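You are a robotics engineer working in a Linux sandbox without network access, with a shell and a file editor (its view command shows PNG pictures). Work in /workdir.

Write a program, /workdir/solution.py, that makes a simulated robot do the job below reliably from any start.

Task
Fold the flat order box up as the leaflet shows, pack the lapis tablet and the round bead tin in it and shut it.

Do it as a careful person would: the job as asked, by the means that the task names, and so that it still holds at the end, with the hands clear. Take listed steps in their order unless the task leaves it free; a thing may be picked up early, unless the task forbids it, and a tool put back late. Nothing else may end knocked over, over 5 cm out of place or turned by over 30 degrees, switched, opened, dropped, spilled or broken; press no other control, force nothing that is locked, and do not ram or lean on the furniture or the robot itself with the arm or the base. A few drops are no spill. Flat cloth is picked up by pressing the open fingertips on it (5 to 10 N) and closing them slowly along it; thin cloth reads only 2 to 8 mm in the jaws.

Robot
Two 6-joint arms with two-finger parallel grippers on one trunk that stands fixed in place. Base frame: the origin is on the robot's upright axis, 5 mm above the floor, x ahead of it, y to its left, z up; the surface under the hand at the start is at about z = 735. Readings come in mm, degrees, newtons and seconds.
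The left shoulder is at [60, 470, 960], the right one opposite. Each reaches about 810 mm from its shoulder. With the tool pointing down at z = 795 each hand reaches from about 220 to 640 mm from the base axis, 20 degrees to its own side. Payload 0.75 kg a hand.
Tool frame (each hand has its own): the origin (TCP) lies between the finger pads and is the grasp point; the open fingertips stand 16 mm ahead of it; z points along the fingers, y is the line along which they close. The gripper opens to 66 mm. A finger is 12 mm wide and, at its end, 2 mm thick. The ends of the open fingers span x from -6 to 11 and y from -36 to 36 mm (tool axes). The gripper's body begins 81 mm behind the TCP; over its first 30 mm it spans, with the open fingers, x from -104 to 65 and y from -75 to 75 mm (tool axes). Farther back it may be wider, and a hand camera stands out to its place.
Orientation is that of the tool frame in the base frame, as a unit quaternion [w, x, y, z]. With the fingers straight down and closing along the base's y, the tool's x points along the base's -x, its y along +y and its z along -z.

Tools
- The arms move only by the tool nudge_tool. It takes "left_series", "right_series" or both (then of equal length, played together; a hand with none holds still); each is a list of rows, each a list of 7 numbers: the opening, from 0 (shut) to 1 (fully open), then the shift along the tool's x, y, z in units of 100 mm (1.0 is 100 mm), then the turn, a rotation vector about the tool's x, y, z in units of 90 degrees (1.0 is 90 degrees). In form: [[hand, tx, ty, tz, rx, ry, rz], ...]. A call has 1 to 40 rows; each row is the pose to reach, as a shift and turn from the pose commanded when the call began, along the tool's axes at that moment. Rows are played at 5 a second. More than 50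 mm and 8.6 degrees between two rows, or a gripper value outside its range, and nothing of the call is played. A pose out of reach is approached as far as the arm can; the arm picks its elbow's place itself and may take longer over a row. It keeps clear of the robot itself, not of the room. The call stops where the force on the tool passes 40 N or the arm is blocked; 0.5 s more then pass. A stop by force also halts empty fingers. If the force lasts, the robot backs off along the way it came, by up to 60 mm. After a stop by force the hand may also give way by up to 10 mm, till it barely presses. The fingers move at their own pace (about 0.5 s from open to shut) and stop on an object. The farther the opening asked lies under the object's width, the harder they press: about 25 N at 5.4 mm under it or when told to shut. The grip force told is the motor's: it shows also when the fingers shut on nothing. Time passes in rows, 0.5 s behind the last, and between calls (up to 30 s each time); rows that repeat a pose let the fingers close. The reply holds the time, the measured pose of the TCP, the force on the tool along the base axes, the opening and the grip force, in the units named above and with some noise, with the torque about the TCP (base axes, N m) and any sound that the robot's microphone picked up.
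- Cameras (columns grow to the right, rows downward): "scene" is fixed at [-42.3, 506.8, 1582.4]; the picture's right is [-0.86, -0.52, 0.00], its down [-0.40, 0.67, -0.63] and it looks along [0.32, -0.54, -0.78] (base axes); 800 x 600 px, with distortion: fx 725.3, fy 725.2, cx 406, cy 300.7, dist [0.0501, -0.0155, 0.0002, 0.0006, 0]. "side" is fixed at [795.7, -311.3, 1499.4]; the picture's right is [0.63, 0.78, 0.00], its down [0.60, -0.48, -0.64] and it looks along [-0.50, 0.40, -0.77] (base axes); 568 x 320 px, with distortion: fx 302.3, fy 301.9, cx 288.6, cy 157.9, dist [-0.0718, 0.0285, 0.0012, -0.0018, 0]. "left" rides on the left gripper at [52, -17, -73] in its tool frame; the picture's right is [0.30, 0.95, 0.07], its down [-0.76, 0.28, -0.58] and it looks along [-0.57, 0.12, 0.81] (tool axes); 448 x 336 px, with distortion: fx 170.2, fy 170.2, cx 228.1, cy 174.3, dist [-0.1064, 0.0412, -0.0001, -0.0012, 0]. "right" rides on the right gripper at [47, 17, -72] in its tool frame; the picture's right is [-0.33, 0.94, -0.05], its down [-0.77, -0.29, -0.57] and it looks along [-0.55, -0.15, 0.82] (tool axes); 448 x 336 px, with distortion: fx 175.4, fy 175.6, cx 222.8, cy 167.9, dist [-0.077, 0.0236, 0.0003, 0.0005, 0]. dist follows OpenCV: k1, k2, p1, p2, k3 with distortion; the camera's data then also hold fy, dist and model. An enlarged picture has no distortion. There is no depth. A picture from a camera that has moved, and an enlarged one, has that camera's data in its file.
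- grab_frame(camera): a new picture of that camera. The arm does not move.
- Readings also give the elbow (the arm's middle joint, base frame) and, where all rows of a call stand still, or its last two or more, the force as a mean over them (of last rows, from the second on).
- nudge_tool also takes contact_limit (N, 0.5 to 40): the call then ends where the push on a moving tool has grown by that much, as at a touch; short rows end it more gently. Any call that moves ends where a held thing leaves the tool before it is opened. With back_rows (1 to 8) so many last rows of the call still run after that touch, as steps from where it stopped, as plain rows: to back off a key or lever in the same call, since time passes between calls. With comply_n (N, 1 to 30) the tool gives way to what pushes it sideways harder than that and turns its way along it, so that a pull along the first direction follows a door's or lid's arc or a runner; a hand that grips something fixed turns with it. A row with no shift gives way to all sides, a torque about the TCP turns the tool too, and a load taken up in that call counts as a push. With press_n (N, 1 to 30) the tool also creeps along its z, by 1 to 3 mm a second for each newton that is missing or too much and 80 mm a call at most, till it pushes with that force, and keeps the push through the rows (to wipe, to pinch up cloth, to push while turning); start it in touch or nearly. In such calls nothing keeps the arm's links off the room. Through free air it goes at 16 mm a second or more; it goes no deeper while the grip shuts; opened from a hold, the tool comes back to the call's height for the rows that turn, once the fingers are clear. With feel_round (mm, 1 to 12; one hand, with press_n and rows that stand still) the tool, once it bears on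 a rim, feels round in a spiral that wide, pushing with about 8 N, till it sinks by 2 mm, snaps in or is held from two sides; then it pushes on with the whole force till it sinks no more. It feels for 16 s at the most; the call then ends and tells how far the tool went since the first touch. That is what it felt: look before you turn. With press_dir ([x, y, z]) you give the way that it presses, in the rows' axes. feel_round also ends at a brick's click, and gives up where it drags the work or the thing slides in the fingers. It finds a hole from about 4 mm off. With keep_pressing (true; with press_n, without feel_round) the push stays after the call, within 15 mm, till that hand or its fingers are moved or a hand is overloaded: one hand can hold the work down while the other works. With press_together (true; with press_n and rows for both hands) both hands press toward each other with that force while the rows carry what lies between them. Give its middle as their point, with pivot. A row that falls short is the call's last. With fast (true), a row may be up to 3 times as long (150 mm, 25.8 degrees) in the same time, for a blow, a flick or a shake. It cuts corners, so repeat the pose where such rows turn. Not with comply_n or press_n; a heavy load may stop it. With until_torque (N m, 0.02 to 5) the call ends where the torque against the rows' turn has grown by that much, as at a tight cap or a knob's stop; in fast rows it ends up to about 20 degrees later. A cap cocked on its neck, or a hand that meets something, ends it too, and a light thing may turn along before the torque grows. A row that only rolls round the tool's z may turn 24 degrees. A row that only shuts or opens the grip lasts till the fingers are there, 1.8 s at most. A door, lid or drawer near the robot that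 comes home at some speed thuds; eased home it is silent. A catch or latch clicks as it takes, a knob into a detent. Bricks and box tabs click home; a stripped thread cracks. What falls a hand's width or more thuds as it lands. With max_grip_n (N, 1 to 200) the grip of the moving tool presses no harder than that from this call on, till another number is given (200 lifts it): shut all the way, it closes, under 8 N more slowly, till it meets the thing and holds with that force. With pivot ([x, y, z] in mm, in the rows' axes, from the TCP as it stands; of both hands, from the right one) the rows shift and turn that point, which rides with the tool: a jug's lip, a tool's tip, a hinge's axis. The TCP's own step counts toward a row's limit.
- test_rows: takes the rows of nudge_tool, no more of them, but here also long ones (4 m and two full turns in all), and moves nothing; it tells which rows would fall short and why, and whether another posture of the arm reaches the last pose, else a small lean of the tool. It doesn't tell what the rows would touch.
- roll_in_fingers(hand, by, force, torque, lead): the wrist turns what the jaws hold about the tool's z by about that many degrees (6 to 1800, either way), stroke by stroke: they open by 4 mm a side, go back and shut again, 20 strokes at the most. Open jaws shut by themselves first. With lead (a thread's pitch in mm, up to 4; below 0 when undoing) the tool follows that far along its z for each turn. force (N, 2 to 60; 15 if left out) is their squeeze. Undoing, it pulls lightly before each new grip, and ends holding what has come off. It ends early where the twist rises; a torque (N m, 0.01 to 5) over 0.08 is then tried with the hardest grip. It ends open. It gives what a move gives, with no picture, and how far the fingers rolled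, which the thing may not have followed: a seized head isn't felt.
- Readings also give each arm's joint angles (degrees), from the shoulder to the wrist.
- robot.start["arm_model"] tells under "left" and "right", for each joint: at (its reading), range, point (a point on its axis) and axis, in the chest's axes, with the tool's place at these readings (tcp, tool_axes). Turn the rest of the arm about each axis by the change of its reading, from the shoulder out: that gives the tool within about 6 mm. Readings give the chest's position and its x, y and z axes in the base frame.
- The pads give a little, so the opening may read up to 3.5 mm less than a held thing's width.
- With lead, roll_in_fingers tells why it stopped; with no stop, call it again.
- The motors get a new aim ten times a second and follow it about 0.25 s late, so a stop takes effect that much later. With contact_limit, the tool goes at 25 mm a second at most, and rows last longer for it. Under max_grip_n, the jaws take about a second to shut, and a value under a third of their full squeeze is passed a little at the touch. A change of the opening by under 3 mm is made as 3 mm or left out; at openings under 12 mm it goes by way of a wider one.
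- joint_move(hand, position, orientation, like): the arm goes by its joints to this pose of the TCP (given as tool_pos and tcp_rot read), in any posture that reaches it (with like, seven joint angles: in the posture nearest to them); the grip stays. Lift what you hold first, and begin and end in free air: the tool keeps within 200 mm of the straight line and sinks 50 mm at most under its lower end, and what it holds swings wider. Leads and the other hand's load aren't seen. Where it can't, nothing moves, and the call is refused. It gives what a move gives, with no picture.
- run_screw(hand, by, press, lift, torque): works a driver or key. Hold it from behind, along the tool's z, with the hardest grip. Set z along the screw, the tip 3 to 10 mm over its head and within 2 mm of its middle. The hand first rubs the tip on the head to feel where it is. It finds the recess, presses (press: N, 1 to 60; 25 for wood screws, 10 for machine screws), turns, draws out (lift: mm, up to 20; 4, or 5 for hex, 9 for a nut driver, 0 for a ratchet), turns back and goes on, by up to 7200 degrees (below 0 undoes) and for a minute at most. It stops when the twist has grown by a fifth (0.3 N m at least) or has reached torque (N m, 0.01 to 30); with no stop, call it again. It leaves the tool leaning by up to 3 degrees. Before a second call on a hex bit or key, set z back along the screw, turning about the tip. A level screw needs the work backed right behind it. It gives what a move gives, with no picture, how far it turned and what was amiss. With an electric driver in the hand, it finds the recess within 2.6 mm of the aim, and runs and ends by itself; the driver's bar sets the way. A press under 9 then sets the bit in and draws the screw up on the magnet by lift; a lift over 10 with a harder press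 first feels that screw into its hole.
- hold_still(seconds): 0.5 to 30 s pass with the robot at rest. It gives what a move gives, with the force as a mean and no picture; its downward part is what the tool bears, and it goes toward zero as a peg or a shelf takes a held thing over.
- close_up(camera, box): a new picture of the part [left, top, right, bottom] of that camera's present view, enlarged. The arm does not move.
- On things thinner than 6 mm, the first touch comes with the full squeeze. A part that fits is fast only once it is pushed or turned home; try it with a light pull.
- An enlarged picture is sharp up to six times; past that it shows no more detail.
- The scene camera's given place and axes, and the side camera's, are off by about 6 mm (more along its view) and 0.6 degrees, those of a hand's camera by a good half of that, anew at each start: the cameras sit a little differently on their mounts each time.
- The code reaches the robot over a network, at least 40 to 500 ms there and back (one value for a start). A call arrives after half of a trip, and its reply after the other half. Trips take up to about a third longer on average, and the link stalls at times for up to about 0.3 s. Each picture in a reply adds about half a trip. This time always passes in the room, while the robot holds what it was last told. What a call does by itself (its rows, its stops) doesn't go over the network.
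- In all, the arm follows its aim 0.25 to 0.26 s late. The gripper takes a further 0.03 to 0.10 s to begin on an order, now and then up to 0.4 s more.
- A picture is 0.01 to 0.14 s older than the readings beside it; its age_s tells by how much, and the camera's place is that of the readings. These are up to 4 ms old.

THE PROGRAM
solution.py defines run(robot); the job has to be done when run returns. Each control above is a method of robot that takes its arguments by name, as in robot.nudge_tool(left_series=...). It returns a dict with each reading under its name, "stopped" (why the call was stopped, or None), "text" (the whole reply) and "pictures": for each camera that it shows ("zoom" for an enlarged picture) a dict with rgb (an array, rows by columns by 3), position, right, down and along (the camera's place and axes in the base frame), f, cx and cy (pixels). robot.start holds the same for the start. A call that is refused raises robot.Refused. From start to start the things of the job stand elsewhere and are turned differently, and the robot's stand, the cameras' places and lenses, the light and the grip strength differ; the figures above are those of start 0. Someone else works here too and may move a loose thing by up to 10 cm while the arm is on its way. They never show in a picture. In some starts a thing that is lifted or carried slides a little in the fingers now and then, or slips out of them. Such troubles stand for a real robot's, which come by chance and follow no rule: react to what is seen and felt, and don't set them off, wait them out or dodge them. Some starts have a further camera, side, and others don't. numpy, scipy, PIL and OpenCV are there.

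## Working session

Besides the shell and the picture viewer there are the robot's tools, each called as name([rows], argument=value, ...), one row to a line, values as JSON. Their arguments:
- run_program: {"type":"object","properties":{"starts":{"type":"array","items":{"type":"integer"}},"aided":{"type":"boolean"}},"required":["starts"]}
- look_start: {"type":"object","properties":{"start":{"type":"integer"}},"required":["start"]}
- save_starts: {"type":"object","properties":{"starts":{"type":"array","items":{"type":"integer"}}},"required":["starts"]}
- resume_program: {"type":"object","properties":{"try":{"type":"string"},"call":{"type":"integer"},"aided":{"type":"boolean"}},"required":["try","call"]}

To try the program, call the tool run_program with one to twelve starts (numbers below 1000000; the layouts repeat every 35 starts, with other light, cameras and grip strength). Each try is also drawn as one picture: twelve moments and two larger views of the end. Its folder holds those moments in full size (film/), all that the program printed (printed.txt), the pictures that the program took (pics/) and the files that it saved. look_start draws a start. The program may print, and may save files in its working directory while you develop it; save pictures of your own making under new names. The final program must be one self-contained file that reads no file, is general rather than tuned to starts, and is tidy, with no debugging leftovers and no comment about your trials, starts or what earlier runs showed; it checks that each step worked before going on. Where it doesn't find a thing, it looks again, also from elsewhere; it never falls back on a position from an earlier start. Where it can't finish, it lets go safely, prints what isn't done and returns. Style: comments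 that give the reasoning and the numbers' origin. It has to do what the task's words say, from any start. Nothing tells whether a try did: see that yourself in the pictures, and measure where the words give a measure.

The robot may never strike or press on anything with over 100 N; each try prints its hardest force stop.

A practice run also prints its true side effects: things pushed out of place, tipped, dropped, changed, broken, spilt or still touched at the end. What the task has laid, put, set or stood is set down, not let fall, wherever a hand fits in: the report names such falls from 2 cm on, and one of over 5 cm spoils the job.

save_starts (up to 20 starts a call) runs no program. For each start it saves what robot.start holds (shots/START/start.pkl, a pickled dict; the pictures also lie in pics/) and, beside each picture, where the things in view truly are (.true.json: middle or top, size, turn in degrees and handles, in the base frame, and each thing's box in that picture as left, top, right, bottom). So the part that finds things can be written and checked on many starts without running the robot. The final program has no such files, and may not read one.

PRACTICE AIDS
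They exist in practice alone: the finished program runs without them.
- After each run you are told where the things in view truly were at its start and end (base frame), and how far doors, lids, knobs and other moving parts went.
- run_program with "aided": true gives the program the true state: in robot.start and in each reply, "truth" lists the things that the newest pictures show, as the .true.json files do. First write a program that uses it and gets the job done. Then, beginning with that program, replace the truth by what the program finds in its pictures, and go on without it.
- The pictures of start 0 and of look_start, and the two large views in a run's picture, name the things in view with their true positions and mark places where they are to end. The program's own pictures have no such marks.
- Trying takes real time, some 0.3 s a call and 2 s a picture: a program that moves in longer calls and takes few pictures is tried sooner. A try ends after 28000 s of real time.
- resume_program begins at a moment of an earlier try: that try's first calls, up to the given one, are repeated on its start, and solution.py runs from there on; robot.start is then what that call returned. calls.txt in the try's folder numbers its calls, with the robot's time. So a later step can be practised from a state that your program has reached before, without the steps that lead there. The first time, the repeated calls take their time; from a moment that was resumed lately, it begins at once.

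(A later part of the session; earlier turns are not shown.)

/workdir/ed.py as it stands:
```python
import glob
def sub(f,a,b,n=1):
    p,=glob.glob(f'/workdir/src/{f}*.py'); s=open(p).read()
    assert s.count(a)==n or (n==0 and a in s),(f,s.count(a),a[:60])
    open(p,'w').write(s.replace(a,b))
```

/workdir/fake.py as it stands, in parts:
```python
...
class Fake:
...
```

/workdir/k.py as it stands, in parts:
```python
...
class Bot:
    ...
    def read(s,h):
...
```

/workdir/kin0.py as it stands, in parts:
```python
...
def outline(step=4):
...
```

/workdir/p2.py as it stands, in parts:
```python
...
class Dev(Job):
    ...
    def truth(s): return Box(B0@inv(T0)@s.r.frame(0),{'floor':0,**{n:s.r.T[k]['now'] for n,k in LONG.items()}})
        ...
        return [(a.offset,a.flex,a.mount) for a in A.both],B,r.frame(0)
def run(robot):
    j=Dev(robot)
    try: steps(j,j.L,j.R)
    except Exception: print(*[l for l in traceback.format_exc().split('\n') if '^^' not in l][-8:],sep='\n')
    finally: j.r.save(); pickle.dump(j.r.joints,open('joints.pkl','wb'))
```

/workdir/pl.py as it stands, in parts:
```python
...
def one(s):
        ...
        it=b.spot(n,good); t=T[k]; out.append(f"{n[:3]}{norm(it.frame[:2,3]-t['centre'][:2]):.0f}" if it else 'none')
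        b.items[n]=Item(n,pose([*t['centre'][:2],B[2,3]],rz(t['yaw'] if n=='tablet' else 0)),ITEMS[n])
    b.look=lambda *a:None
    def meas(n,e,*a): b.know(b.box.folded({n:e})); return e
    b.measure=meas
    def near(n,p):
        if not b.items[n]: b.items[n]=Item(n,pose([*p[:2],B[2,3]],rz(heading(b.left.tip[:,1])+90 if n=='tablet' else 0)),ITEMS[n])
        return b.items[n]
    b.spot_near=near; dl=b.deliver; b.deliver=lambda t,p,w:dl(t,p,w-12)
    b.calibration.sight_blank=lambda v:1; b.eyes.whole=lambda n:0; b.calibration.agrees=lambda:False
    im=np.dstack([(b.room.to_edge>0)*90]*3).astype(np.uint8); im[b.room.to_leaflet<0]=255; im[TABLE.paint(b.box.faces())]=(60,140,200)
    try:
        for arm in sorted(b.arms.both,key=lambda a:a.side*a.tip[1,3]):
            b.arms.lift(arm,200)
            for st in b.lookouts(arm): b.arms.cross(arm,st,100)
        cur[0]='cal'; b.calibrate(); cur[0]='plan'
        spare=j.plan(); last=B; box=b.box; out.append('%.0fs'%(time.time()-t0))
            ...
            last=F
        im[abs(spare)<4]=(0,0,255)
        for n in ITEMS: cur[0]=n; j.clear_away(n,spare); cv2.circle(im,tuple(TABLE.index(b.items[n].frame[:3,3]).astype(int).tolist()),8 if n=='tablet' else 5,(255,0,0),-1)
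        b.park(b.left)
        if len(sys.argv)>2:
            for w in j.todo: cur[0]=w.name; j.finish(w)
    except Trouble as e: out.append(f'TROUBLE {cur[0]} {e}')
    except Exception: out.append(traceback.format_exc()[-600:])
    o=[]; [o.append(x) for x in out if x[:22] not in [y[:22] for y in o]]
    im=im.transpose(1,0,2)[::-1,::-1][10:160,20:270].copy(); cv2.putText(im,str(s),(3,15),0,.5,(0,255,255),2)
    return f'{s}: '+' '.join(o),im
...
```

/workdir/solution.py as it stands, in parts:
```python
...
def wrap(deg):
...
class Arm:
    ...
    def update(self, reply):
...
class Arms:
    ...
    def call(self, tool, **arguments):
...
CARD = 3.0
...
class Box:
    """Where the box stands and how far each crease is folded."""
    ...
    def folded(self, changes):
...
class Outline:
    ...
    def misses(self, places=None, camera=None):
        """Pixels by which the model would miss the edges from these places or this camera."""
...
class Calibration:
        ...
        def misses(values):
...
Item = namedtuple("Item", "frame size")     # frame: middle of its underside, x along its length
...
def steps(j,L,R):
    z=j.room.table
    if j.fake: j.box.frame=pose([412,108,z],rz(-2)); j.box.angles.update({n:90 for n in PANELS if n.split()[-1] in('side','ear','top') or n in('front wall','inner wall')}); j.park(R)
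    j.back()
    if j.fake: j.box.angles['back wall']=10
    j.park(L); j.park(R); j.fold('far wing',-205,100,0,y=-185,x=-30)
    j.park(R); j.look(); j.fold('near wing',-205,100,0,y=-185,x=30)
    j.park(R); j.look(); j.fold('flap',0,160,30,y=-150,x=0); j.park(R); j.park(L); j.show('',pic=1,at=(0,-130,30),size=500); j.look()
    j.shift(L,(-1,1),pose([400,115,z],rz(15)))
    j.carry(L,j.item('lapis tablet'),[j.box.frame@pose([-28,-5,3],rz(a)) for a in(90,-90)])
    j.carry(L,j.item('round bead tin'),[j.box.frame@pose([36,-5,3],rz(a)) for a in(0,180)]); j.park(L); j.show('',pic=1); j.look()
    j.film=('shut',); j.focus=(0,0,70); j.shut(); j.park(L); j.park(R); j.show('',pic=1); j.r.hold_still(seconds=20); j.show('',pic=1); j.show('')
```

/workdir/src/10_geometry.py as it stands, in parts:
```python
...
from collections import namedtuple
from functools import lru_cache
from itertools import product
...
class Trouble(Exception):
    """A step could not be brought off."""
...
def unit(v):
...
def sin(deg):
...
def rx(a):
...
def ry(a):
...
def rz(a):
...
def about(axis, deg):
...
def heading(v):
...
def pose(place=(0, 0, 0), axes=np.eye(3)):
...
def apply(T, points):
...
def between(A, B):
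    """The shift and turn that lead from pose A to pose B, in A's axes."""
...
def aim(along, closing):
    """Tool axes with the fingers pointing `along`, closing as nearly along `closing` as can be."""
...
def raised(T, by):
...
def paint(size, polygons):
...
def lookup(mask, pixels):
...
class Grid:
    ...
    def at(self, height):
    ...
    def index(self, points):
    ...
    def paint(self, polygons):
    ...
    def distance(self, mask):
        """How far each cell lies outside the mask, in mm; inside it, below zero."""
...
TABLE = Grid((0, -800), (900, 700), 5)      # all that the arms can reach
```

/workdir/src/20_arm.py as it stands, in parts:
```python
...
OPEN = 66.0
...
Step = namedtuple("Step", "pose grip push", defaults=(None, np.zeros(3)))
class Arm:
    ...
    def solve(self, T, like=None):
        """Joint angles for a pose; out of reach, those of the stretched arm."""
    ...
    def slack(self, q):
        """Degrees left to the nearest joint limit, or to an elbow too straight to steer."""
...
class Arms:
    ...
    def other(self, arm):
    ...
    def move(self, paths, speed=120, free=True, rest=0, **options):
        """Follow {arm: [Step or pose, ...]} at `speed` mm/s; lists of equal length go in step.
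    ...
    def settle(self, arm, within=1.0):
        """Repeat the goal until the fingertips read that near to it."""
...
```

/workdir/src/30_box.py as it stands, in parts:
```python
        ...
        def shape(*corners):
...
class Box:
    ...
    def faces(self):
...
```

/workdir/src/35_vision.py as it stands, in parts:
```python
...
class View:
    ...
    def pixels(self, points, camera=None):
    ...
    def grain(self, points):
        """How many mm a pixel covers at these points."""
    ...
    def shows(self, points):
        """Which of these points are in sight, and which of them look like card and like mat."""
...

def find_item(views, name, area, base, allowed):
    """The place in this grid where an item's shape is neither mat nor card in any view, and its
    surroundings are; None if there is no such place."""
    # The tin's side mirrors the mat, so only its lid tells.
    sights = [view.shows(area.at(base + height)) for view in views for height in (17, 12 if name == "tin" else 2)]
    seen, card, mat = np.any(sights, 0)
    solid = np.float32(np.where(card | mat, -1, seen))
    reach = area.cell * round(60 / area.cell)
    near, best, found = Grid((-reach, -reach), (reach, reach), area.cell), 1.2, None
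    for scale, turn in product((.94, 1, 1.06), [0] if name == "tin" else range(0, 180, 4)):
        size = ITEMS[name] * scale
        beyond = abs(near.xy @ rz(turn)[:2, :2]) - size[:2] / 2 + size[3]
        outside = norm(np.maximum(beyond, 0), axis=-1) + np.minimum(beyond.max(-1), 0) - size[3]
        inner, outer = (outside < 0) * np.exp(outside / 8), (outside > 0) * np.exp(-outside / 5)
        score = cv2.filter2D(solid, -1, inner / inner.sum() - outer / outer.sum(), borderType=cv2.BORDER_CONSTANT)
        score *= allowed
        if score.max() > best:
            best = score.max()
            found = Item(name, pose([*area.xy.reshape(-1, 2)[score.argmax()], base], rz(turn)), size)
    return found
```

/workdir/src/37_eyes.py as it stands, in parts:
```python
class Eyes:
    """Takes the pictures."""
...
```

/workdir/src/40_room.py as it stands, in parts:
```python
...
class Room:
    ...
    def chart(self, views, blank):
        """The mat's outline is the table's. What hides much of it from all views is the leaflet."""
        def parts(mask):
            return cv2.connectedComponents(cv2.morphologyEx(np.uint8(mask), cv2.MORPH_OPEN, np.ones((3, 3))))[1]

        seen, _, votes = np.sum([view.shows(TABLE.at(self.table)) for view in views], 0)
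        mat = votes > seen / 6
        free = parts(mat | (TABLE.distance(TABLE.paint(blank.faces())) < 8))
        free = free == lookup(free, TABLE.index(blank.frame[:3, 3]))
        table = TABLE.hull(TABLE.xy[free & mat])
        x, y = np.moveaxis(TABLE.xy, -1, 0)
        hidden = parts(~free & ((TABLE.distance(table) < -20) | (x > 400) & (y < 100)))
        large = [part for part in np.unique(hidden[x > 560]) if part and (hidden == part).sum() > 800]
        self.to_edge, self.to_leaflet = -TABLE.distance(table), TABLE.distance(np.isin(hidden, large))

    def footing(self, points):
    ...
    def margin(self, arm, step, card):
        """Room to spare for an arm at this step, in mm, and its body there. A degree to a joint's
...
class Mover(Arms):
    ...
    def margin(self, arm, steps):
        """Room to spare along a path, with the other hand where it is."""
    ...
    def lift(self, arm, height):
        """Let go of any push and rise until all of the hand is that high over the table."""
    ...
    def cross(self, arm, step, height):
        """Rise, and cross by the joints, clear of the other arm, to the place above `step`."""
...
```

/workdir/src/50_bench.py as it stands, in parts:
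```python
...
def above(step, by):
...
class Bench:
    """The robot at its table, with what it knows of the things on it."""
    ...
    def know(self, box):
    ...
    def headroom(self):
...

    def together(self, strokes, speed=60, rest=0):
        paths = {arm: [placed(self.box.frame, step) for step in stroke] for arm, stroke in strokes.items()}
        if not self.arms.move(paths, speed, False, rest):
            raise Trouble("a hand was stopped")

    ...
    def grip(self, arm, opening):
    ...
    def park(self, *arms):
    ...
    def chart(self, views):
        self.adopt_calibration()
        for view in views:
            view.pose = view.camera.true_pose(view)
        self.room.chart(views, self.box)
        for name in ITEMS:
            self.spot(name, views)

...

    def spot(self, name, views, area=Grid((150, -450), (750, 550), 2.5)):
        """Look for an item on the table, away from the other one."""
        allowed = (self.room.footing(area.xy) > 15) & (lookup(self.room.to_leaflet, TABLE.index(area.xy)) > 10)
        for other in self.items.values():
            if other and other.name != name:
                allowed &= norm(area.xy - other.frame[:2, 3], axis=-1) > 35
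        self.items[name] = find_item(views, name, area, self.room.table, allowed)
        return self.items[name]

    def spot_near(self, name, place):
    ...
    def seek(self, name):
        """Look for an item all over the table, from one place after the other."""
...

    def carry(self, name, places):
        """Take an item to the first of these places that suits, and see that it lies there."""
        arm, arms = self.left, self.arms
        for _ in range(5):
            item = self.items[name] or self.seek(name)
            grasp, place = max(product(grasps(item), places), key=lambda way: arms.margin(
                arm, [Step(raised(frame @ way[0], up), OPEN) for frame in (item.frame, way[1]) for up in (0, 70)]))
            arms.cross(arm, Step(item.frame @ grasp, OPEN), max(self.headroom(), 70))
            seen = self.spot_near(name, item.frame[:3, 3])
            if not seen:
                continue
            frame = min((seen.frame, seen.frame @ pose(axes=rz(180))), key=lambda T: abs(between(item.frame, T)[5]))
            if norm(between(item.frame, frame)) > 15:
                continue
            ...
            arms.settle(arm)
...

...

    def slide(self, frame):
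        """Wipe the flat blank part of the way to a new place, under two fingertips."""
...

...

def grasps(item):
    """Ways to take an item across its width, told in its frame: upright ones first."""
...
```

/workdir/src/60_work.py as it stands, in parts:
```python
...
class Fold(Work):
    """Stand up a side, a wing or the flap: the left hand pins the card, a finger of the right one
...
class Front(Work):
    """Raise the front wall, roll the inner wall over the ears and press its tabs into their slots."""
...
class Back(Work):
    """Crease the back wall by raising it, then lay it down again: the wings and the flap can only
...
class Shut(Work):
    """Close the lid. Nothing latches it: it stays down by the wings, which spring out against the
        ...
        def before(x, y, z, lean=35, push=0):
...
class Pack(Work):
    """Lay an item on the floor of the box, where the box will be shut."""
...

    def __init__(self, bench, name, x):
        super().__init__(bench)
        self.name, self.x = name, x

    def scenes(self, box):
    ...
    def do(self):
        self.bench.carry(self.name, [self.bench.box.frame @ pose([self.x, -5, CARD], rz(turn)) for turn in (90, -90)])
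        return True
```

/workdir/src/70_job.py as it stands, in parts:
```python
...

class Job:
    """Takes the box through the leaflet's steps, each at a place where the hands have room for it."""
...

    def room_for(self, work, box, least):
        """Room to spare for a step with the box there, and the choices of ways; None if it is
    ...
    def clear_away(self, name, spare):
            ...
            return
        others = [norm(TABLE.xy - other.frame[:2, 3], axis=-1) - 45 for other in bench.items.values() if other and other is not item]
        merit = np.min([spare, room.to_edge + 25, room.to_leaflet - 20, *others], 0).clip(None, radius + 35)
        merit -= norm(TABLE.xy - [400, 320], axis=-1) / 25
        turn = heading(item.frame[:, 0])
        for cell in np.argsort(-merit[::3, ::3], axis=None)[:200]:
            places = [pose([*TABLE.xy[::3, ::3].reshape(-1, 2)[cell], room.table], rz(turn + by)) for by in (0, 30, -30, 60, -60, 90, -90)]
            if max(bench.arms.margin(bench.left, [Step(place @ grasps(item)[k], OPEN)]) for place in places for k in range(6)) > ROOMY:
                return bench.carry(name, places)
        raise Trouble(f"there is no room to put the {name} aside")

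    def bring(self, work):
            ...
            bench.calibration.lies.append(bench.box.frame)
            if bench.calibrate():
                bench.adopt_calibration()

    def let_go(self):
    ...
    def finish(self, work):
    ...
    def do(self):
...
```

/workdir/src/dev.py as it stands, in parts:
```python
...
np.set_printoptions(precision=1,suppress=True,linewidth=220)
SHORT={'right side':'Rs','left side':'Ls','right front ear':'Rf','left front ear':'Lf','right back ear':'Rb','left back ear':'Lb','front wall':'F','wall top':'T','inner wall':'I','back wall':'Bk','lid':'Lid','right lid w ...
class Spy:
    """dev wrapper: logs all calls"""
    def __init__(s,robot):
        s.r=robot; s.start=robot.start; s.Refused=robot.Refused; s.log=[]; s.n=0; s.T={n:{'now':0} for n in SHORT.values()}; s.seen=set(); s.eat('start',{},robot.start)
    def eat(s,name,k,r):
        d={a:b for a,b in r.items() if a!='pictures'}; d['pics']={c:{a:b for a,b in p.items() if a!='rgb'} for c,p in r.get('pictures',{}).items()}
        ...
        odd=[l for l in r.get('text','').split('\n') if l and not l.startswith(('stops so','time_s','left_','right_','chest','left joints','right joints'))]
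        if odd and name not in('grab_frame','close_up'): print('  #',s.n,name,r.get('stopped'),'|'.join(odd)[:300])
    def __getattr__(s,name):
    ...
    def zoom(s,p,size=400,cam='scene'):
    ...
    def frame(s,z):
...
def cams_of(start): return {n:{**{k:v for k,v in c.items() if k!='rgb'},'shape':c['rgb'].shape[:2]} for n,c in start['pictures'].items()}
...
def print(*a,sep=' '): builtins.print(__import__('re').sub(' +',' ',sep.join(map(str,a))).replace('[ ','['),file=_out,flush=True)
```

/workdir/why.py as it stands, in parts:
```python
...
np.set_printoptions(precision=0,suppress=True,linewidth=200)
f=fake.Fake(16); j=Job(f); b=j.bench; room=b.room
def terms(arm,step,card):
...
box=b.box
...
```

View /workdir/tmp/m.jpg

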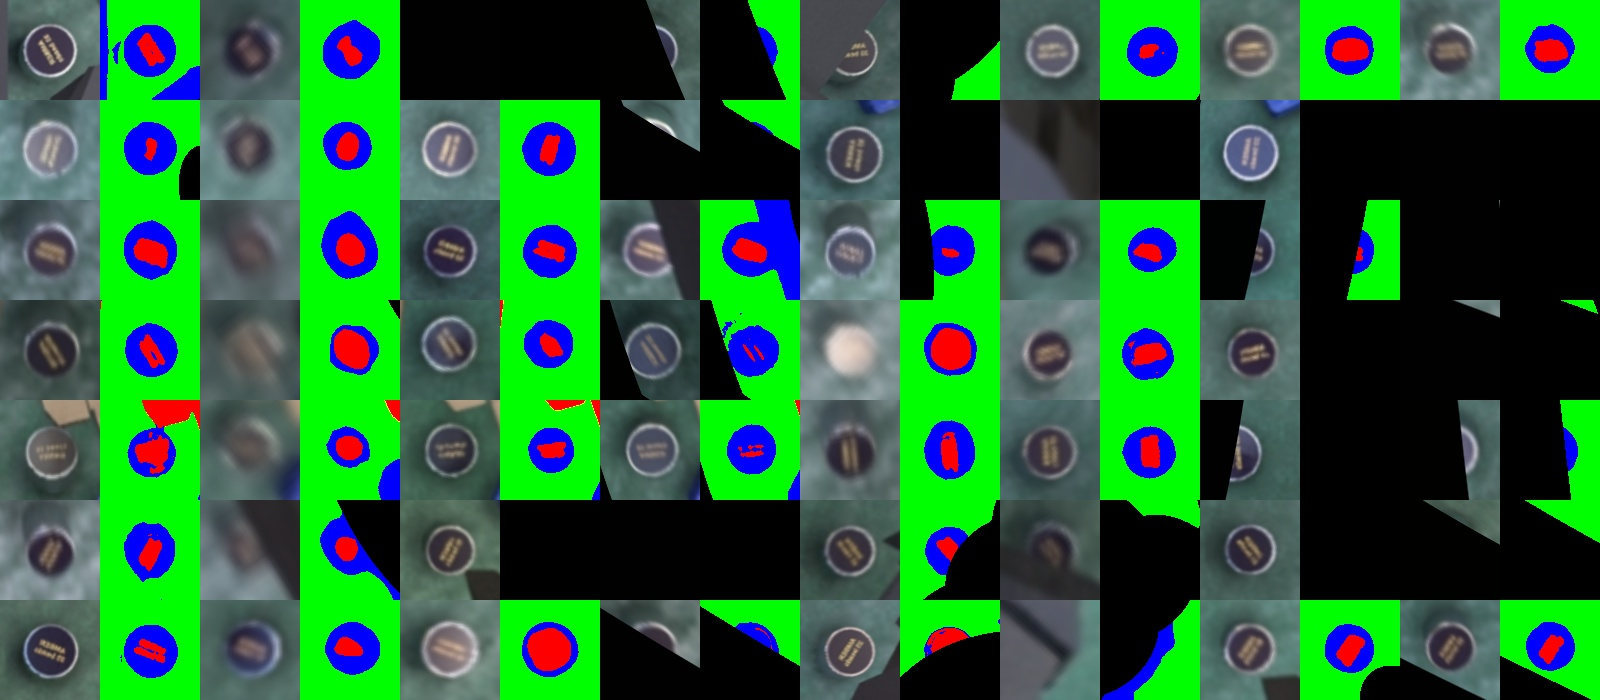

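```bash
cd /workdir && export OMP_NUM_THREADS=1 OPENBLAS_NUM_THREADS=1 && python3 - <<'E'
from ed import *
sub('35','''def find_item(views, name, area, base, allowed):
    """The place in this grid where an item's shape is neither mat nor card in any view, and its
    surroundings are; None if there is no such place."""
    # The tin's side mirrors the mat, so only its lid tells.
    sights = [view.shows(area.at(base + height)) for view in views for height in (17, 12 if name == "tin" else 2)]
    seen, card, mat = np.any(sights, 0)
    solid = np.float32(np.where(card | mat, -1, seen))
''','''def find_item(views, name, area, box, allowed):
    """The place in this grid where an item's shape shows neither the mat nor the box, and its
    surroundings do; None if there is no such place."""
    base, looks, ground = box.frame[2, 3], 1e-9, 0
    # The tin's side mirrors the mat, so only its lid tells. Sharper views count for more.
    for view, height in product(views, (17, 12 if name == "tin" else 2)):
        points = area.at(base + height)
        seen, card, mat = view.shows(points)
        card &= lookup(cv2.dilate(paint(view.size, map(view.pixels, box.faces())), None, iterations=3), view.pixels(points)) > 0
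        weight = np.maximum(view.grain(points), view.camera.finest * view.grain(points) * view.focal[0]) ** -2
        looks, ground = looks + seen * weight, ground + (card | mat) * weight
    solid = np.float32(np.clip(1 - 4 * ground / looks, -1, 1) * (looks > 1e-9))
''')
sub('50','find_item(views, name, area, self.room.table, allowed)','find_item(views, name, area, self.box, allowed)')
sub('35','np.maximum(view.grain(points), view.camera.finest * view.grain(points) * view.focal[0]) ** -2','np.maximum(view.grain(points), 1) ** -2')
E
sed -i 's/^    o=\[\]; \[o.append(x) for x in out if x\[:22\] not in/    o=[]; [o.append(x) for x in out if x=="none" or x[:22] not in/' pl.py; python3 pl.py "range(20)" | cut -c1-16 | tr '\n' ' '
```

```text
0: tab3 tin1 8s  1: tab1 tin0 12s 2: tab1 tin1 5s  3: tab4 tin3 12s 4: tab1 tin1 4s  5: tab4 tin4 9s  6: tab2 tin0 9s  7: tab1 tin0 5s  8: tab1 tin0 23s 9: none none 4s  10: tab2 tin1 5s 11: tab4 tin3 6s 12: tab1 tin3 5s 13: tab1 tin4 5s 14: tab1 tin2 5s 15: tab1 tin2 6s 16: tab1 tin2 4s 17: none none 6s 18: tab1 tin1 4s 19: tab2 tin5 TR 
```

```bash
cd /workdir && export OMP_NUM_THREADS=1 OPENBLAS_NUM_THREADS=1 && cat > t3.py <<'E'
import glob,fake,geo,sys
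exec(''.join(open(f).read() for f in sorted(glob.glob('src/[1-9]*.py'))))
b=Bench(fake.Fake(0)); no=np.zeros((0,3))
for s in range(20):
    T=geo.truth(s); c,R,th=geo.frame(T); o=[]
    for n,k in(('tablet','lapis tablet'),('tin','round bead tin')):
        t=T[k]; it=Item(n,pose([*t['centre'][:2],738],rz(t['yaw'])),ITEMS[n])
        m=[max((round(min(b.room.margin(a,Step(raised(it.frame@g,u),66),no)[0] for u in(0,70))),-round(np.degrees(np.arccos(-g[2,2])))) for g in grasps(it)) for a in b.arms.both]
        o+=[np.round(t['centre'][:2]).astype(int),np.round((np.array(t['centre'])-c)@R)[:2].astype(int),round(t['yaw']),m[0],m[1][0],round(t['size'][2])]
    print(s,*o)
E
python3 t3.py
```

```text
0 [358 354] [-82 326] 100 (20, 0) -29 18 [243 249] [-151  187] 59 (20, -15) -27 19
1 [558 -57] [ 12 215] -32 (-10, -42) -29 16 [342 140] [-254  337] 107 (20, 0) 16 17
2 [308 241] [-139  231] -86 (20, 0) -29 16 [436 270] [-10 256] -162 (20, 0) -29 18
3 [392 131] [-262  247] 170 (20, 0) -29 16 [287  61] [-309  130] 57 (20, 0) 20 19
4 [419 185] [-68 251] 24 (20, 0) -29 18 [334 125] [-136  171] -5 (20, 0) 20 18
5 [438  49] [ 65 316] 157 (20, -15) -29 17 [345 101] [-27 371] 118 (20, 0) 20 19
6 [369  16] [-157  177] 127 (20, 0) 16 17 [537  65] [-14 277] -159 (20, -30) -4 18
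7 [486 283] [ 49 367] 86 (20, 0) -29 16 [370 200] [-55 270] 9 (20, 0) -17 18
8 [366  41] [ 41 300] -147 (20, 0) 20 17 [520  28] [195 298] 175 (20, -30) 14 19
9 [358 269] [  5 245] 155 (20, 0) -29 16 [311 345] [-21 331] 99 (20, 0) -29 17
10 [511 225] [ 96 344] -22 (20, 0) -29 16 [343 163] [-52 244] -117 (20, 0) 8 17
11 [602  97] [ 81 295] -120 (-29, 0) -29 17 [467 156] [-61 337] -127 (20, 0) -27 18
12 [346 226] [-107  213] 130 (20, 0) -29 18 [454 250] [-25 287] 27 (20, 0) -29 17
13 [371 180] [-135  187] 76 (20, 0) -6 18 [245 172] [-216   91] -162 (20, -15) 7 19
14 [364 221] [ -2 297] 82 (20, 0) -29 16 [405 351] [ 83 403] 166 (20, 0) -29 18
15 [541  58] [186 232] -51 (20, -30) -29 16 [304  21] [-52 261] 86 (20, 0) 20 19
16 [497 169] [ -7 229] -121 (20, 0) -29 17 [468 249] [-61 295] -21 (20, 0) -29 19
17 [599  21] [305 114] -34 (6, -42) -29 16 [411  29] [143 211] -127 (20, -15) 20 18
18 [412  87] [ 95 222] -65 (20, 0) -18 17 [412 251] [116 385] 123 (20, 0) -29 17
19 [496  13] [116 173] 144 (20, -30) -29 18 [283  75] [-93 247] -143 (20, 0) 20 19
```

```bash
cd /workdir && export OMP_NUM_THREADS=1 OPENBLAS_NUM_THREADS=1 && cat > t3.py <<'E'
import glob,fake,geo,sys
exec(''.join(open(f).read() for f in sorted(glob.glob('src/[1-9]*.py'))))
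b=Bench(fake.Fake(0)); L=b.left
def G(leans,skews,tilts,off):
    return [pose(axes=rz(t))@pose([np.sign(l)*off,0,3+5*sin(abs(l))+30*sin(abs(ti))],rz(sk)@rx(ti)@ry(l)@aim(-Z,Y)) for l in leans for sk in skews for ti in tilts for t in(0,180)]
def ok(a,T):
    q=a.solve(T); return a.slack(q)>7 and q[4]>12
for nm,g,arms in(('base',G((0,30,-30,45,-45),(0,),(0,),0),[L]),('off',G((30,-30,45,-45,55,-55),(0,),(0,),18),[L]),('skew',G((30,-30,45,-45,55,-55),(0,20,-20),(0,),15),[L]),('tilt',G((0,30,-30,45,-45,55,-55),(0,20,-20),(0,9,-9),15),[L]),('both',G((30,-30,45,-45,55,-55),(0,20,-20),(0,),15),b.arms.both)):
    print(nm,[ (x,y,sum(any(ok(a,pose([x,y,738],rz(t))@k) and ok(a,pose([x,y,800],rz(t))@k) for k in g for a in arms) for t in range(0,180,10))) for x,y in((602,97),(558,-57),(599,21),(541,58),(496,13),(480,-60),(600,250))])
E
python3 t3.py
```

```text
base [(602, 97, 8), (558, -57, 0), (599, 21, 3), (541, 58, 11), (496, 13, 11), (480, -60, 7), (600, 250, 16)]
off [(602, 97, 10), (558, -57, 3), (599, 21, 4), (541, 58, 11), (496, 13, 12), (480, -60, 8), (600, 250, 16)]
skew [(602, 97, 13), (558, -57, 0), (599, 21, 9), (541, 58, 15), (496, 13, 15), (480, -60, 11), (600, 250, 18)]
tilt [(602, 97, 15), (558, -57, 7), (599, 21, 11), (541, 58, 17), (496, 13, 18), (480, -60, 13), (600, 250, 18)]
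both [(602, 97, 13), (558, -57, 13), (599, 21, 9), (541, 58, 18), (496, 13, 18), (480, -60, 18), (600, 250, 18)]
```

```bash
cd /workdir && export OMP_NUM_THREADS=1 OPENBLAS_NUM_THREADS=1 && python3 - <<'E'
from ed import *
s=open('src/50_bench.py').read()
a=s.index('    def carry(self'); b=s.index('    def slide(self')
s=s[:a]+'''    def grasp(self, item, places):
        """The left hand's best way to take an item across its width and set it down at one of these
        places: the room to spare, the item's frame, the hand's pose in that frame, and the place."""
        def spare(T):
            return self.arms.margin(self.left, [Step(raised(T, up), OPEN) for up in (0, 70)])

        ways = []
        for lean in (0, 12, -12, 25, -25):      # more would catch on the box's walls
            hand = pose(Z * (3 + 5 * sin(abs(lean))), ry(lean) @ aim(-Z, Y))
            place = max(places, key=lambda place: spare(place @ hand))
            for frame in alike(item):
                beside = self.from_items(apply(frame, [OPEN / 2 * Y, -OPEN / 2 * Y]), item.name).min()
                ways.append((min(spare(frame @ hand), spare(place @ hand), beside), frame, hand, place))
        return max(ways, key=lambda way: way[0])

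    def carry(self, name, places):
        """Take an item to one of these places, and see that it lies there."""
        arm, arms = self.left, self.arms
        for _ in range(8):
            item = self.items[name] or self.seek(name)
            spare, planned, hand, place = self.grasp(item, places)
            if spare < 2:
                self.rake(item)
                continue
            arms.cross(arm, Step(planned @ hand, OPEN), max(self.headroom(), 70))
            item = self.spot_near(name, planned[:3, 3])
            if not item:
                continue
            frame = min(alike(item), key=lambda frame: norm(between(planned, frame)))
            if norm(between(planned, frame)) > 12:
                continue
            self.items[name] = None
            if self.deliver(Step(frame @ hand, OPEN), Step(place @ hand, item.size[1] - 14), item.size[1]):
                item = self.spot_near(name, place[:3, 3])
                if item and norm((item.frame - place)[:2, 3]) < 15:
                    return
        raise Trouble(f"the {name} keeps getting away")

    def deliver(self, take, put, width):
        """Grip at one step and let go at the other; says whether the hand kept hold on the way."""
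        arm, arms = self.left, self.arms
        arms.move({arm: above(take, 24)}, 140)
        arms.settle(arm)
        arms.move({arm: take}, 40, False)
        self.grip(arm, put.grip)
        arms.lift(arm, 15)
        try:
            if arm.width > width - 9:
                arms.cross(arm, put, self.headroom())
        except Trouble:
            put = take._replace(grip=put.grip)
        held = arm.width > width - 9
        if held:
            arms.move({arm: [above(put, arm.goal[2, 3] - put.pose[2, 3]), above(put, 10)]}, 140)
            arms.move({arm: put._replace(push=-3 * Z)}, 30, False, 1)
            self.grip(arm, min(OPEN, arm.width + 14))
        arms.lift(arm, 80)
        return held

    def rake(self, item):
        """Push an item that lies too far out toward the left shoulder, with two fingertips."""
        place = item.frame[:3, 3]
        way = unit((self.left.shoulder - place) * [1, 1, 0])
        behind = abs(way @ item.frame[:3, :2]) @ (item.size[:2] / 2 - item.size[3]) + item.size[3] + 14
        strokes = []
        for lean, arm, roll in product((0, 12, 24, 36, 46), self.arms.both, (1, -1)):
            axes = about(np.cross(Z, arm.shoulder - place), lean) @ aim(-Z, roll * np.cross(Z, way))
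            ends = -behind + 14 * min(0, axes[:, 2] @ way), 45
            strokes.append((arm, [at(place + by * way + 9 * Z, axes, 24) for by in ends]))
        arm, (first, last) = max(strokes, key=lambda way: self.arms.margin(way[0], way[1] + [above(way[1][0], 50)]))
        self.arms.cross(arm, first, self.headroom())
        self.arms.move({arm: [first, last]}, 60, False)
        self.park(arm)
        self.spot_near(item.name, place + (behind + 35) * way)

'''+s[b:]
a=s.index('def grasps(item)')
s=s[:a]
open('src/50_bench.py','w').write(s)
sub('50','''        for other in self.items.values():
            if other and other.name != name:
                allowed &= norm(area.xy - other.frame[:2, 3], axis=-1) > 35
''','''        allowed &= self.from_items(area.xy, name) > 15
''')
sub('50','''    def spot(self, name, views''','''    def from_items(self, points, but):
        """How far these points are from any item but this one."""
        return np.min([np.full(points.shape[:-1], 999)] + [
            beyond(item.size, (points[..., :2] - item.frame[:2, 3]) @ item.frame[:2, :2])
            for item in self.items.values() if item and item.name != but], 0)

    def spot(self, name, views''')
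sub('35','''        beyond = abs(near.xy @ rz(turn)[:2, :2]) - size[:2] / 2 + size[3]
        outside = norm(np.maximum(beyond, 0), axis=-1) + np.minimum(beyond.max(-1), 0) - size[3]
''','''        outside = beyond(size, near.xy @ rz(turn)[:2, :2])
''')
sub('35','''def find_item(views''','''def alike(item):
    """The frames from which an item looks the same."""
    return [item.frame @ pose(axes=rz(turn)) for turn in range(0, 360, 30 if item.name == "tin" else 180)]


def beyond(size, points):
    """How far points, told in its frame, lie outside an item's outline."""
    out = abs(points) - size[:2] / 2 + size[3]
    return norm(np.maximum(out, 0), axis=-1) + np.minimum(out.max(-1), 0) - size[3]


def find_item(views''')
sub('70','''        others = [norm(TABLE.xy - other.frame[:2, 3], axis=-1) - 45 for other in bench.items.values() if other and other is not item]
        merit = np.min([spare, room.to_edge + 25, room.to_leaflet - 20, *others], 0).clip(None, radius + 35)
        merit -= norm(TABLE.xy - [400, 320], axis=-1) / 25
        turn = heading(item.frame[:, 0])
        for cell in np.argsort(-merit[::3, ::3], axis=None)[:200]:
            places = [pose([*TABLE.xy[::3, ::3].reshape(-1, 2)[cell], room.table], rz(turn + by)) for by in (0, 30, -30, 60, -60, 90, -90)]
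            if max(bench.arms.margin(bench.left, [Step(place @ grasps(item)[k], OPEN)]) for place in places for k in range(6)) > ROOMY:
                return bench.carry(name, places)
''','''        merit = np.min([spare, room.to_edge + 25, room.to_leaflet - 20, bench.from_items(TABLE.xy, name)], 0)
        merit = np.minimum(merit, radius + 35) - norm(TABLE.xy - [400, 320], axis=-1) / 25
        for xy in TABLE.xy[::3, ::3].reshape(-1, 2)[np.argsort(-merit[::3, ::3], axis=None)[:200]]:
            places = [pose([*xy, room.table], rz(turn)) for turn in (0, 30, -30, 60, -60, 90, -90)]
            if bench.arms.margin(bench.left, [Step(places[0] @ pose(3 * Z, aim(-Z, Y)), OPEN)]) > ROOMY:
                return bench.carry(name, places)
''')
sub('70','''        for name in ITEMS:
            self.clear_away''','''        for name in reversed(ITEMS):
            self.clear_away''')
sub('40','''        hidden = parts(~free & ((TABLE.distance(table) < -20) | (x > 400) & (y < 100)))
        large = [part for part in np.unique(hidden[x > 560]) if part and (hidden == part).sum() > 800]
        self.to_edge, self.to_leaflet = -TABLE.distance(table), TABLE.distance(np.isin(hidden, large))
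''','''        hidden = ~free & ((TABLE.distance(table) < -20) | (x > 400) & (y < 100))
        wide = parts(TABLE.distance(hidden) < -28)      # wider than an item
        leaflet = np.isin(wide, wide[(wide > 0) & (x > 560) & (abs(y - blank.frame[1, 3]) < 250)])
        self.to_edge, self.to_leaflet = -TABLE.distance(table), TABLE.distance(hidden & (TABLE.distance(leaflet) < 42))
''')
E
sed -i 's/dl(t,p,w-12)/dl(t,p,w-14)/' pl.py; python3 - <<'E'
s=open('/workdir/pl.py').read()
s=s.replace("        return b.items[n]\n","        b.items[n].frame[:2,3]=p[:2]\n        return b.items[n]\n").replace("    b.spot_near=near;","    rk=b.rake; b.rake=lambda i:(out.append('rake%d'%len(out)),rk(i)); b.spot_near=near;")
open('/workdir/pl.py','w').write(s)
E
python3 pl.py "[1,6,8,11,15,17,19]" 1 | sed 's/[a-z]*([^)]*)m[12][0-9] *//g'
```

```text
1: tab1 tin0 13s rake8
6: tab2 tin0 9s 
8: tab1 tin0 23s tablet(370,115,-5)m3 tin(370,115,-5)m3 lid(370,115,-5)m3 !far wing:hands 6 [array([-114.,   28., -112.]), a
11: tab4 tin3 6s rake7
15: tab1 tin2 6s 
17: tab2 none 6s rake7 TROUBLE tablet the right arm cannot reach [  37.   69.   41.    9.   24. -109.]
19: tab2 tin5 5s fs(390,-166,3)m9 
```

```bash
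cd /workdir && export OMP_NUM_THREADS=1 OPENBLAS_NUM_THREADS=1 && python3 - <<'E'
from ed import *
s=open('src/50_bench.py').read()
a=s.index('    def rake(self'); b=s.index('    def slide(self')
s=s[:a]+'''    def rake(self, item):
        """Push an item that lies too far out toward the left shoulder, with two fingertips."""
        place, strokes = item.frame[:3, 3], []
        for turn, lean, arm, roll in product((0, -40, 40), (0, 12, 24, 36, 46), self.arms.both, (1, -1)):
            way = rz(turn + heading(self.left.shoulder - place)) @ X
            axes = about(np.cross(Z, arm.shoulder - place), lean) @ aim(-Z, roll * np.cross(Z, way))
            rear = abs(way @ item.frame[:3, :2]) @ (item.size[:2] / 2 - item.size[3]) + item.size[3]
            rear -= 14 * min(0, axes[:, 2] @ way)       # fingers that lean over it touch it sooner
            strokes.append((arm, [at(place + (by - rear) * way + 9 * Z, axes, 24) for by in (-14, 75)], 75 * way))
        arm, stroke, shift = max(strokes, key=lambda way: self.arms.margin(way[0], way[1] + [above(way[1][0], 50)]))
        self.arms.cross(arm, stroke[0], self.headroom())
        self.arms.move({arm: stroke}, 60, False)
        self.park(arm)
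        self.spot_near(item.name, place + shift)

'''+s[b:]
open('src/50_bench.py','w').write(s)
s=open('src/70_job.py').read().rstrip()
s+='''


def run(robot):
    job = Job(robot)
    try:
        job.do()
    except (Trouble, robot.Refused) as trouble:
        print(f"Stopped: {trouble}. Not done: {', '.join(work.name for work in job.todo)}.")
        with suppress(Trouble, robot.Refused):
            job.let_go()
'''
open('src/70_job.py','w').write(s)
sub('10','from functools','from contextlib import suppress\nfrom functools')
E
python3 pl.py "[1,17]" 1 | sed 's/[a-z]*([^)]*)m[12][0-9] *//g'; python3 - <<'E'
import json
for t in json.load(open('/workdir/shots/0/pics/000_scene.true.json'))['things'][:3]: print(t)
print([t['name'] for t in json.load(open('/workdir/shots/0/pics/000_scene.true.json'))['things']])
E
ls runs/056*/; cat runs/056*/printed.txt | head
```

```text
1: tab1 tin0 12s rake8
17: tab2 none 6s rake7 TROUBLE tablet the right arm cannot reach [  37.   69.   41.    9.   24. -109.]
{'name': 'flat order box', 'centre': [316.0, 20.0, 737.0], 'size': [163.0, 153.0, 3.0], 'yaw': 159.0, 'tilt': 0, 'foot_top_z': [735.0, 738.0], 'box': [290, 281, 444, 409]}
{'name': 'lapis tablet', 'centre': [358.0, 354.0, 744.0], 'size': [78.0, 49.0, 18.0], 'yaw': 100.0, 'tilt': 0, 'foot_top_z': [735.0, 753.0]}
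{'name': 'flat order box inside', 'top': [316.0, 18.0, 738.0], 'size': [136.0, 116.0], 'yaw': 159.0}
['flat order box', 'lapis tablet', 'flat order box inside', 'round bead tin', 'flat order box right side', 'flat order box back wall', 'flat order box front wall', 'flat order box right back ear', 'flat order box left side', 'flat order box right front ear', 'flat order box wall top', 'flat order box left back ear', 'flat order box inner wall', 'flat order box left front ear', 'flat order box lid', 'flat order box right lid wing']
calls.txt
film
film.png
joints.pkl
log.pkl
out.txt
pics
printed.txt
solution.py
```

```bash
cd /workdir && python3 - <<'E'
from ed import *
s=open('src/70_job.py').read()
a=s.index('class Job'); b=s.index('    def room_for')
s=s[:a]+'''def leaflet(bench):
    """The steps in the leaflet's order. Each crease is overbent so that it springs back to where
    it is needed: sides, ears and flap to about square, the wings only half way."""
    return [Fold(bench, "far side", None, -25, [(-12, 10), (-12, 35)], 133, 9, 84),
            Fold(bench, "near side", Ear.home, -40, [(20, 0), (20, 25)], 133, 9, 84, -9),
            Ear(bench, -1, "back", 10), Ear(bench, 1, "back", 10),
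            Ear(bench, -1, "front", 14), Ear(bench, 1, "front", 14),
            Front(bench), Back(bench),
            Fold(bench, "far wing", Back.home, -205, [(-30, -185), (-30, -160)], 100, 0, 52),
            Fold(bench, "near wing", Back.home, -205, [(30, -185), (30, -160)], 100, 0, 52),
            Fold(bench, "flap", Back.home, 0, [(0, -150)], 143, 5, 86),
            Pack(bench, "tablet", -28, (90, -90)), Pack(bench, "tin", 36, (0, 180)), Shut(bench)]


class Job:
    """Takes the box through the leaflet's steps, each at a place where the hands have room for it."""

    def __init__(self, bench):
        self.bench, self.todo, self.places = bench, leaflet(bench), {}

'''+s[b:]
open('src/70_job.py','w').write(s)
sub('70','Job(robot)','Job(Bench(robot))')
sub('60','''    def __init__(self, bench, name, x):
        super().__init__(bench)
        self.name, self.x = name, x
''','''    def __init__(self, bench, name, x, turns):
        super().__init__(bench)
        self.name, self.seats = name, [pose([x, -5, CARD], rz(turn)) for turn in turns]
''')
sub('60','[self.bench.box.frame @ pose([self.x, -5, CARD], rz(turn)) for turn in (90, -90)]','[self.bench.box.frame @ seat for seat in self.seats]')
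E
sed -i 's/j=Job(f)/j=Job(Bench(f))/' pl.py why.py
cat > src/dev2.py <<'E'
import sys,traceback,io,zlib,base64,time
LONG={n.replace('right','near').replace('left','far').replace('lid wing','wing').replace('lid flap','flap'):k for n,k in SHORT.items()}
TRUE={'tablet':'lapis tablet','tin':'round bead tin'}
G=globals(); CFG=dict(fix=1,film=(),until=None,state=None,tries=3,extra=None)
class Pk(pickle.Pickler):
    def persistent_id(s,o):
        if isinstance(o,Spy): return 'robot'
        if isinstance(o,type) and G.get(o.__name__) is o: return o.__name__
        if isinstance(o,np.ndarray) and o.ndim==3 and o.shape[0]>20 and o.shape[2]==3: return 'none'
def dumps(o): f=io.BytesIO(); Pk(f).dump(o); return zlib.compress(f.getvalue())
def loads(b,robot=None):
    u=pickle.Unpickler(io.BytesIO(zlib.decompress(b))); u.persistent_load=lambda k:robot if k=='robot' else G.get(k); return u.load()
def I(v): return np.round(v).astype(int)
class Dev:
    def __init__(s,robot):
        s.r=r=Spy(robot); s.rec=[]; s.C=np.eye(4); s.aided='truth' in robot.start or CFG['state']; s.old={}; s.errs=[]
        dv=Eyes.develop
        def develop(e,name,p): v=dv(e,name,p); v.n=r.n; s.views.append(v); return v
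        Eyes.develop=develop; s.views=[]
        if CFG['state']:
            b,places,s.C,r.T,r.n,r.cams=loads(base64.b64decode(CFG['state']),r); j=Job(b); j.todo=j.todo[-len(places):]; j.places=dict(zip(j.todo,places))
        else: j=Job(Bench(r)); r.cams=cams_of(r.start)
        s.j=j; s.b=b=j.bench
        def wrap_(o,name,after,before=None):
            f=getattr(o,name)
            def g(*a,**k):
                k0=len(s.views); prior=b.box
                if before: before(*a)
                try: res=f(*a,**k)
                except Trouble as e:
                    if name!='look' or not(s.aided and CFG['fix']): s.rec.append(dumps((name,(),s.views[k0:],prior,None,dict(r.T),r.seen,s.C))) if name=='look' else 0; raise
                    print('LOOK FAILED'); res=None
                if name in('look','measure','spot_near'): s.rec.append(dumps((name,[x for x in a if not isinstance(x,Arm)],s.views[k0:],prior,s.truth() if s.aided else None,dict(r.T),r.seen,s.C)))
                out=after(res,*a)
                if name!='survey': del s.views[k0:]
                return res if out is None else out
            setattr(o,name,g)
        def look(res,*a):
            if not s.aided: return
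            t=s.truth(); e=between(t.frame,b.box.frame)[[0,1,5]]; s.errs.append(max(norm(e[:2]),abs(e[2])*2))
            if s.errs[-1]>5:
                print(r.n,'look err',e)
                if CFG['fix'] and s.errs[-1]>7: b.know(b.box.put(t.frame))
        def measure(res,name,*a):
            if not s.aided: print(f' {name}={res:.0f}'); return
            t=s.truth().angles[name]; s.note+=f' m{res:.0f}/{t:.0f}'
            if abs(res-t)>8 and CFG['fix']: b.know(b.box.folded({name:t})); return t
        def spot(res,name,*a):
            if s.aided and TRUE[name] in r.T: t=r.T[TRUE[name]]; s.note+=f" {name[:3]}{I(res.frame[:2,3]-apply(s.C,t['centre'])[:2])}"+(f"{wrap(2*(heading(res.frame[:,0])-t['yaw']))/2:.0f}" if name=='tablet' else '') if res else f' no {name}'
        def adopt(res):
            if s.aided: T=r.frame(b.room.table); s.C=b.box.frame@inv(T); s.note+=f" cal{I(between(T,b.box.frame)[[0,1,5]])}z{b.room.table-r.T['B']['foot_top_z'][0]:.0f}"
        def cal(res): C=b.calibration; s.note+=f" {res}"+''.join(str(min(9,int(abs(C.misses(x)).max())))+('f' if x.lie is None else '') for x in C.sightings)
        def chart(res,views): s.rec.append(dumps(('chart',(),views,b.box,None,dict(r.T),r.seen,s.C)))
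        def moved(res,frame): s.note+=f' to{I(b.box.frame[:2,3])}{heading(b.box.frame[:,0]):.0f}'
        def stroke(res,strokes,*a):
            if j.todo[0].name in CFG['film']: r.seen=set(); r.zoom(apply(b.box.frame,CFG.get('focus',(0,0,30))),CFG.get('size',380),CFG.get('cam','scene')); r.grab_frame(camera='side' if 'side' in r.cams else 'left'); t=s.truth(); print(' ',r.n,s.changes(),I(between(b.box.frame,t.frame)[[0,1,5]]),*[f"|{a.name[0]}{I((inv(t.frame)@a.tip)[:3,3])} e{I(b.box.frame[:3,:3].T@(a.tip-a.goal)[:3,3])} w{a.width:.0f} F{I(a.force)}" for a in strokes])
        def fresh(*a): r.seen=set()
        s.note=''
        wrap_(b,'look',look,fresh); wrap_(b,'measure',measure); wrap_(b,'spot',spot); wrap_(b,'spot_near',lambda *a:None); wrap_(b,'adopt_calibration',adopt,fresh); wrap_(b,'calibrate',cal); wrap_(b,'chart',chart)
        wrap_(b,'slide',moved); wrap_(b,'shift',moved); wrap_(b,'together',stroke); wrap_(b,'rake',lambda *a:setattr(s,'note',s.note+' rake'))
        wrap_(b,'survey',lambda res:s.line('survey'))
        def save(w):
            if s.note: s.line('-')
            if w.name==CFG['until']: raise KeyboardInterrupt
            b.arms.call('hold_still',seconds=.5)
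            open(f"st_{w.name.replace(' ','_')}_{r.n}.b64",'wb').write(base64.b64encode(dumps((b,[j.places[x] for x in j.todo],s.C,r.T,r.n,r.cams))))
        wrap_(j,'finish',lambda *a:None,save)
        for w in j.todo: wrap_(w,'do',lambda res,w=w:s.line(LONG.get(w.name,w.name)+('' if res else ' FAILED')))
    def truth(s): return Box(s.C@s.r.frame(s.b.room.table),{'floor':0,**{n:s.r.T[k]['now'] for n,k in LONG.items()}})
    def changes(s):
        if not s.aided: return ''
        a={k:s.r.T[k]['now'] for k in LONG.values()}; o=' '.join(f'{k}{v:.0f}' for k,v in a.items() if abs(v-s.old.get(k,0))>2.5); s.old.update({k:v for k,v in a.items() if abs(v-s.old.get(k,0))>2.5}); return o
    def line(s,t): print(s.r.n,t+':',s.changes(),s.note,f'e{max(s.errs):.0f}' if s.errs and max(s.errs)>2.5 else ''); s.note=''; s.errs=[]
def run(robot):
    d=Dev(robot); j=d.j
    try:
        if CFG['extra']: CFG['extra'](d,j,d.b)
        elif CFG['state']:
            while j.todo: j.finish(j.todo[0]); j.todo.pop(0)
        else: j.do()
    except KeyboardInterrupt: pass
    except Trouble as e: d.line('TROUBLE '+str(e))
    except Exception: d.line('EXC'); print(*[l for l in traceback.format_exc().split('\n') if '^^' not in l and 'res=f' not in l and 'in g' not in l][-7:],sep='\n')
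    finally: print('end',round(d.r.t),'s cpu',round(time.process_time())); d.r.save(); pickle.dump(d.rec,open('rec.pkl','wb'))
E
python3 - <<'E'
s=open('/workdir/src/dev.py').read()
s=s.replace("            s.seen=set()\n            for t","            for t").replace("'|'.join(odd)[:300]","'|'.join(odd)[:130]").replace("print('  #',s.n,name,r.get('stopped'),","print('  #',s.n,")
open('/workdir/src/dev.py','w').write(s)
E
cat > mk.sh <<'E'
# mk.sh [cfg-python] [state-file]
cat src/[1-9]*.py src/dev.py src/dev2.py > solution.py
echo "CFG.update($1)" >> solution.py
if [ -n "$2" ]; then echo "CFG['state']='$(cat $2)'" >> solution.py; ls $2; fi
if [ -n "$3" ]; then cat $3 >> solution.py; fi
python3 -m pyflakes solution.py 2>/dev/null | grep -i undefined
E
bash mk.sh; python3 -c "import pyflakes" ; tail -5 runs/056*/calls.txt; ls runs/056*/pics | head -5;  ls runs/056*/pics | tail -3
```

```text
535 795.8 s close_up
536 796.1 s grab_frame
537 816.8 s hold_still
538 817.0 s close_up
539 817.3 s grab_frame
368_scene.json
368_scene.png
369_side.json
369_side.png
482_zoom.json
603_zoom.png
604_side.json
604_side.pngTraceback (most recent call last):
  File "<string>", line 1, in <module>
    import pyflakes
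ModuleNotFoundError: No module named 'pyflakes'
```

```bash
cd /workdir && python3 - <<'E'
s=open('/workdir/src/dev2.py').read()
s=s.replace("v.n=r.n;","v.n=r.n; v.k=sum(len(e['pics']) for e in r.log[1:]);").replace("pickle.dump(d.rec,","pickle.dump((d.rec,sum(len(e['pics']) for e in d.r.log[1:])),")
open('/workdir/src/dev2.py','w').write(s)
E
bash mk.sh; df -h . | tail -1
```

```text
/dev/vda        252G  2.0G   80G   3% /
```

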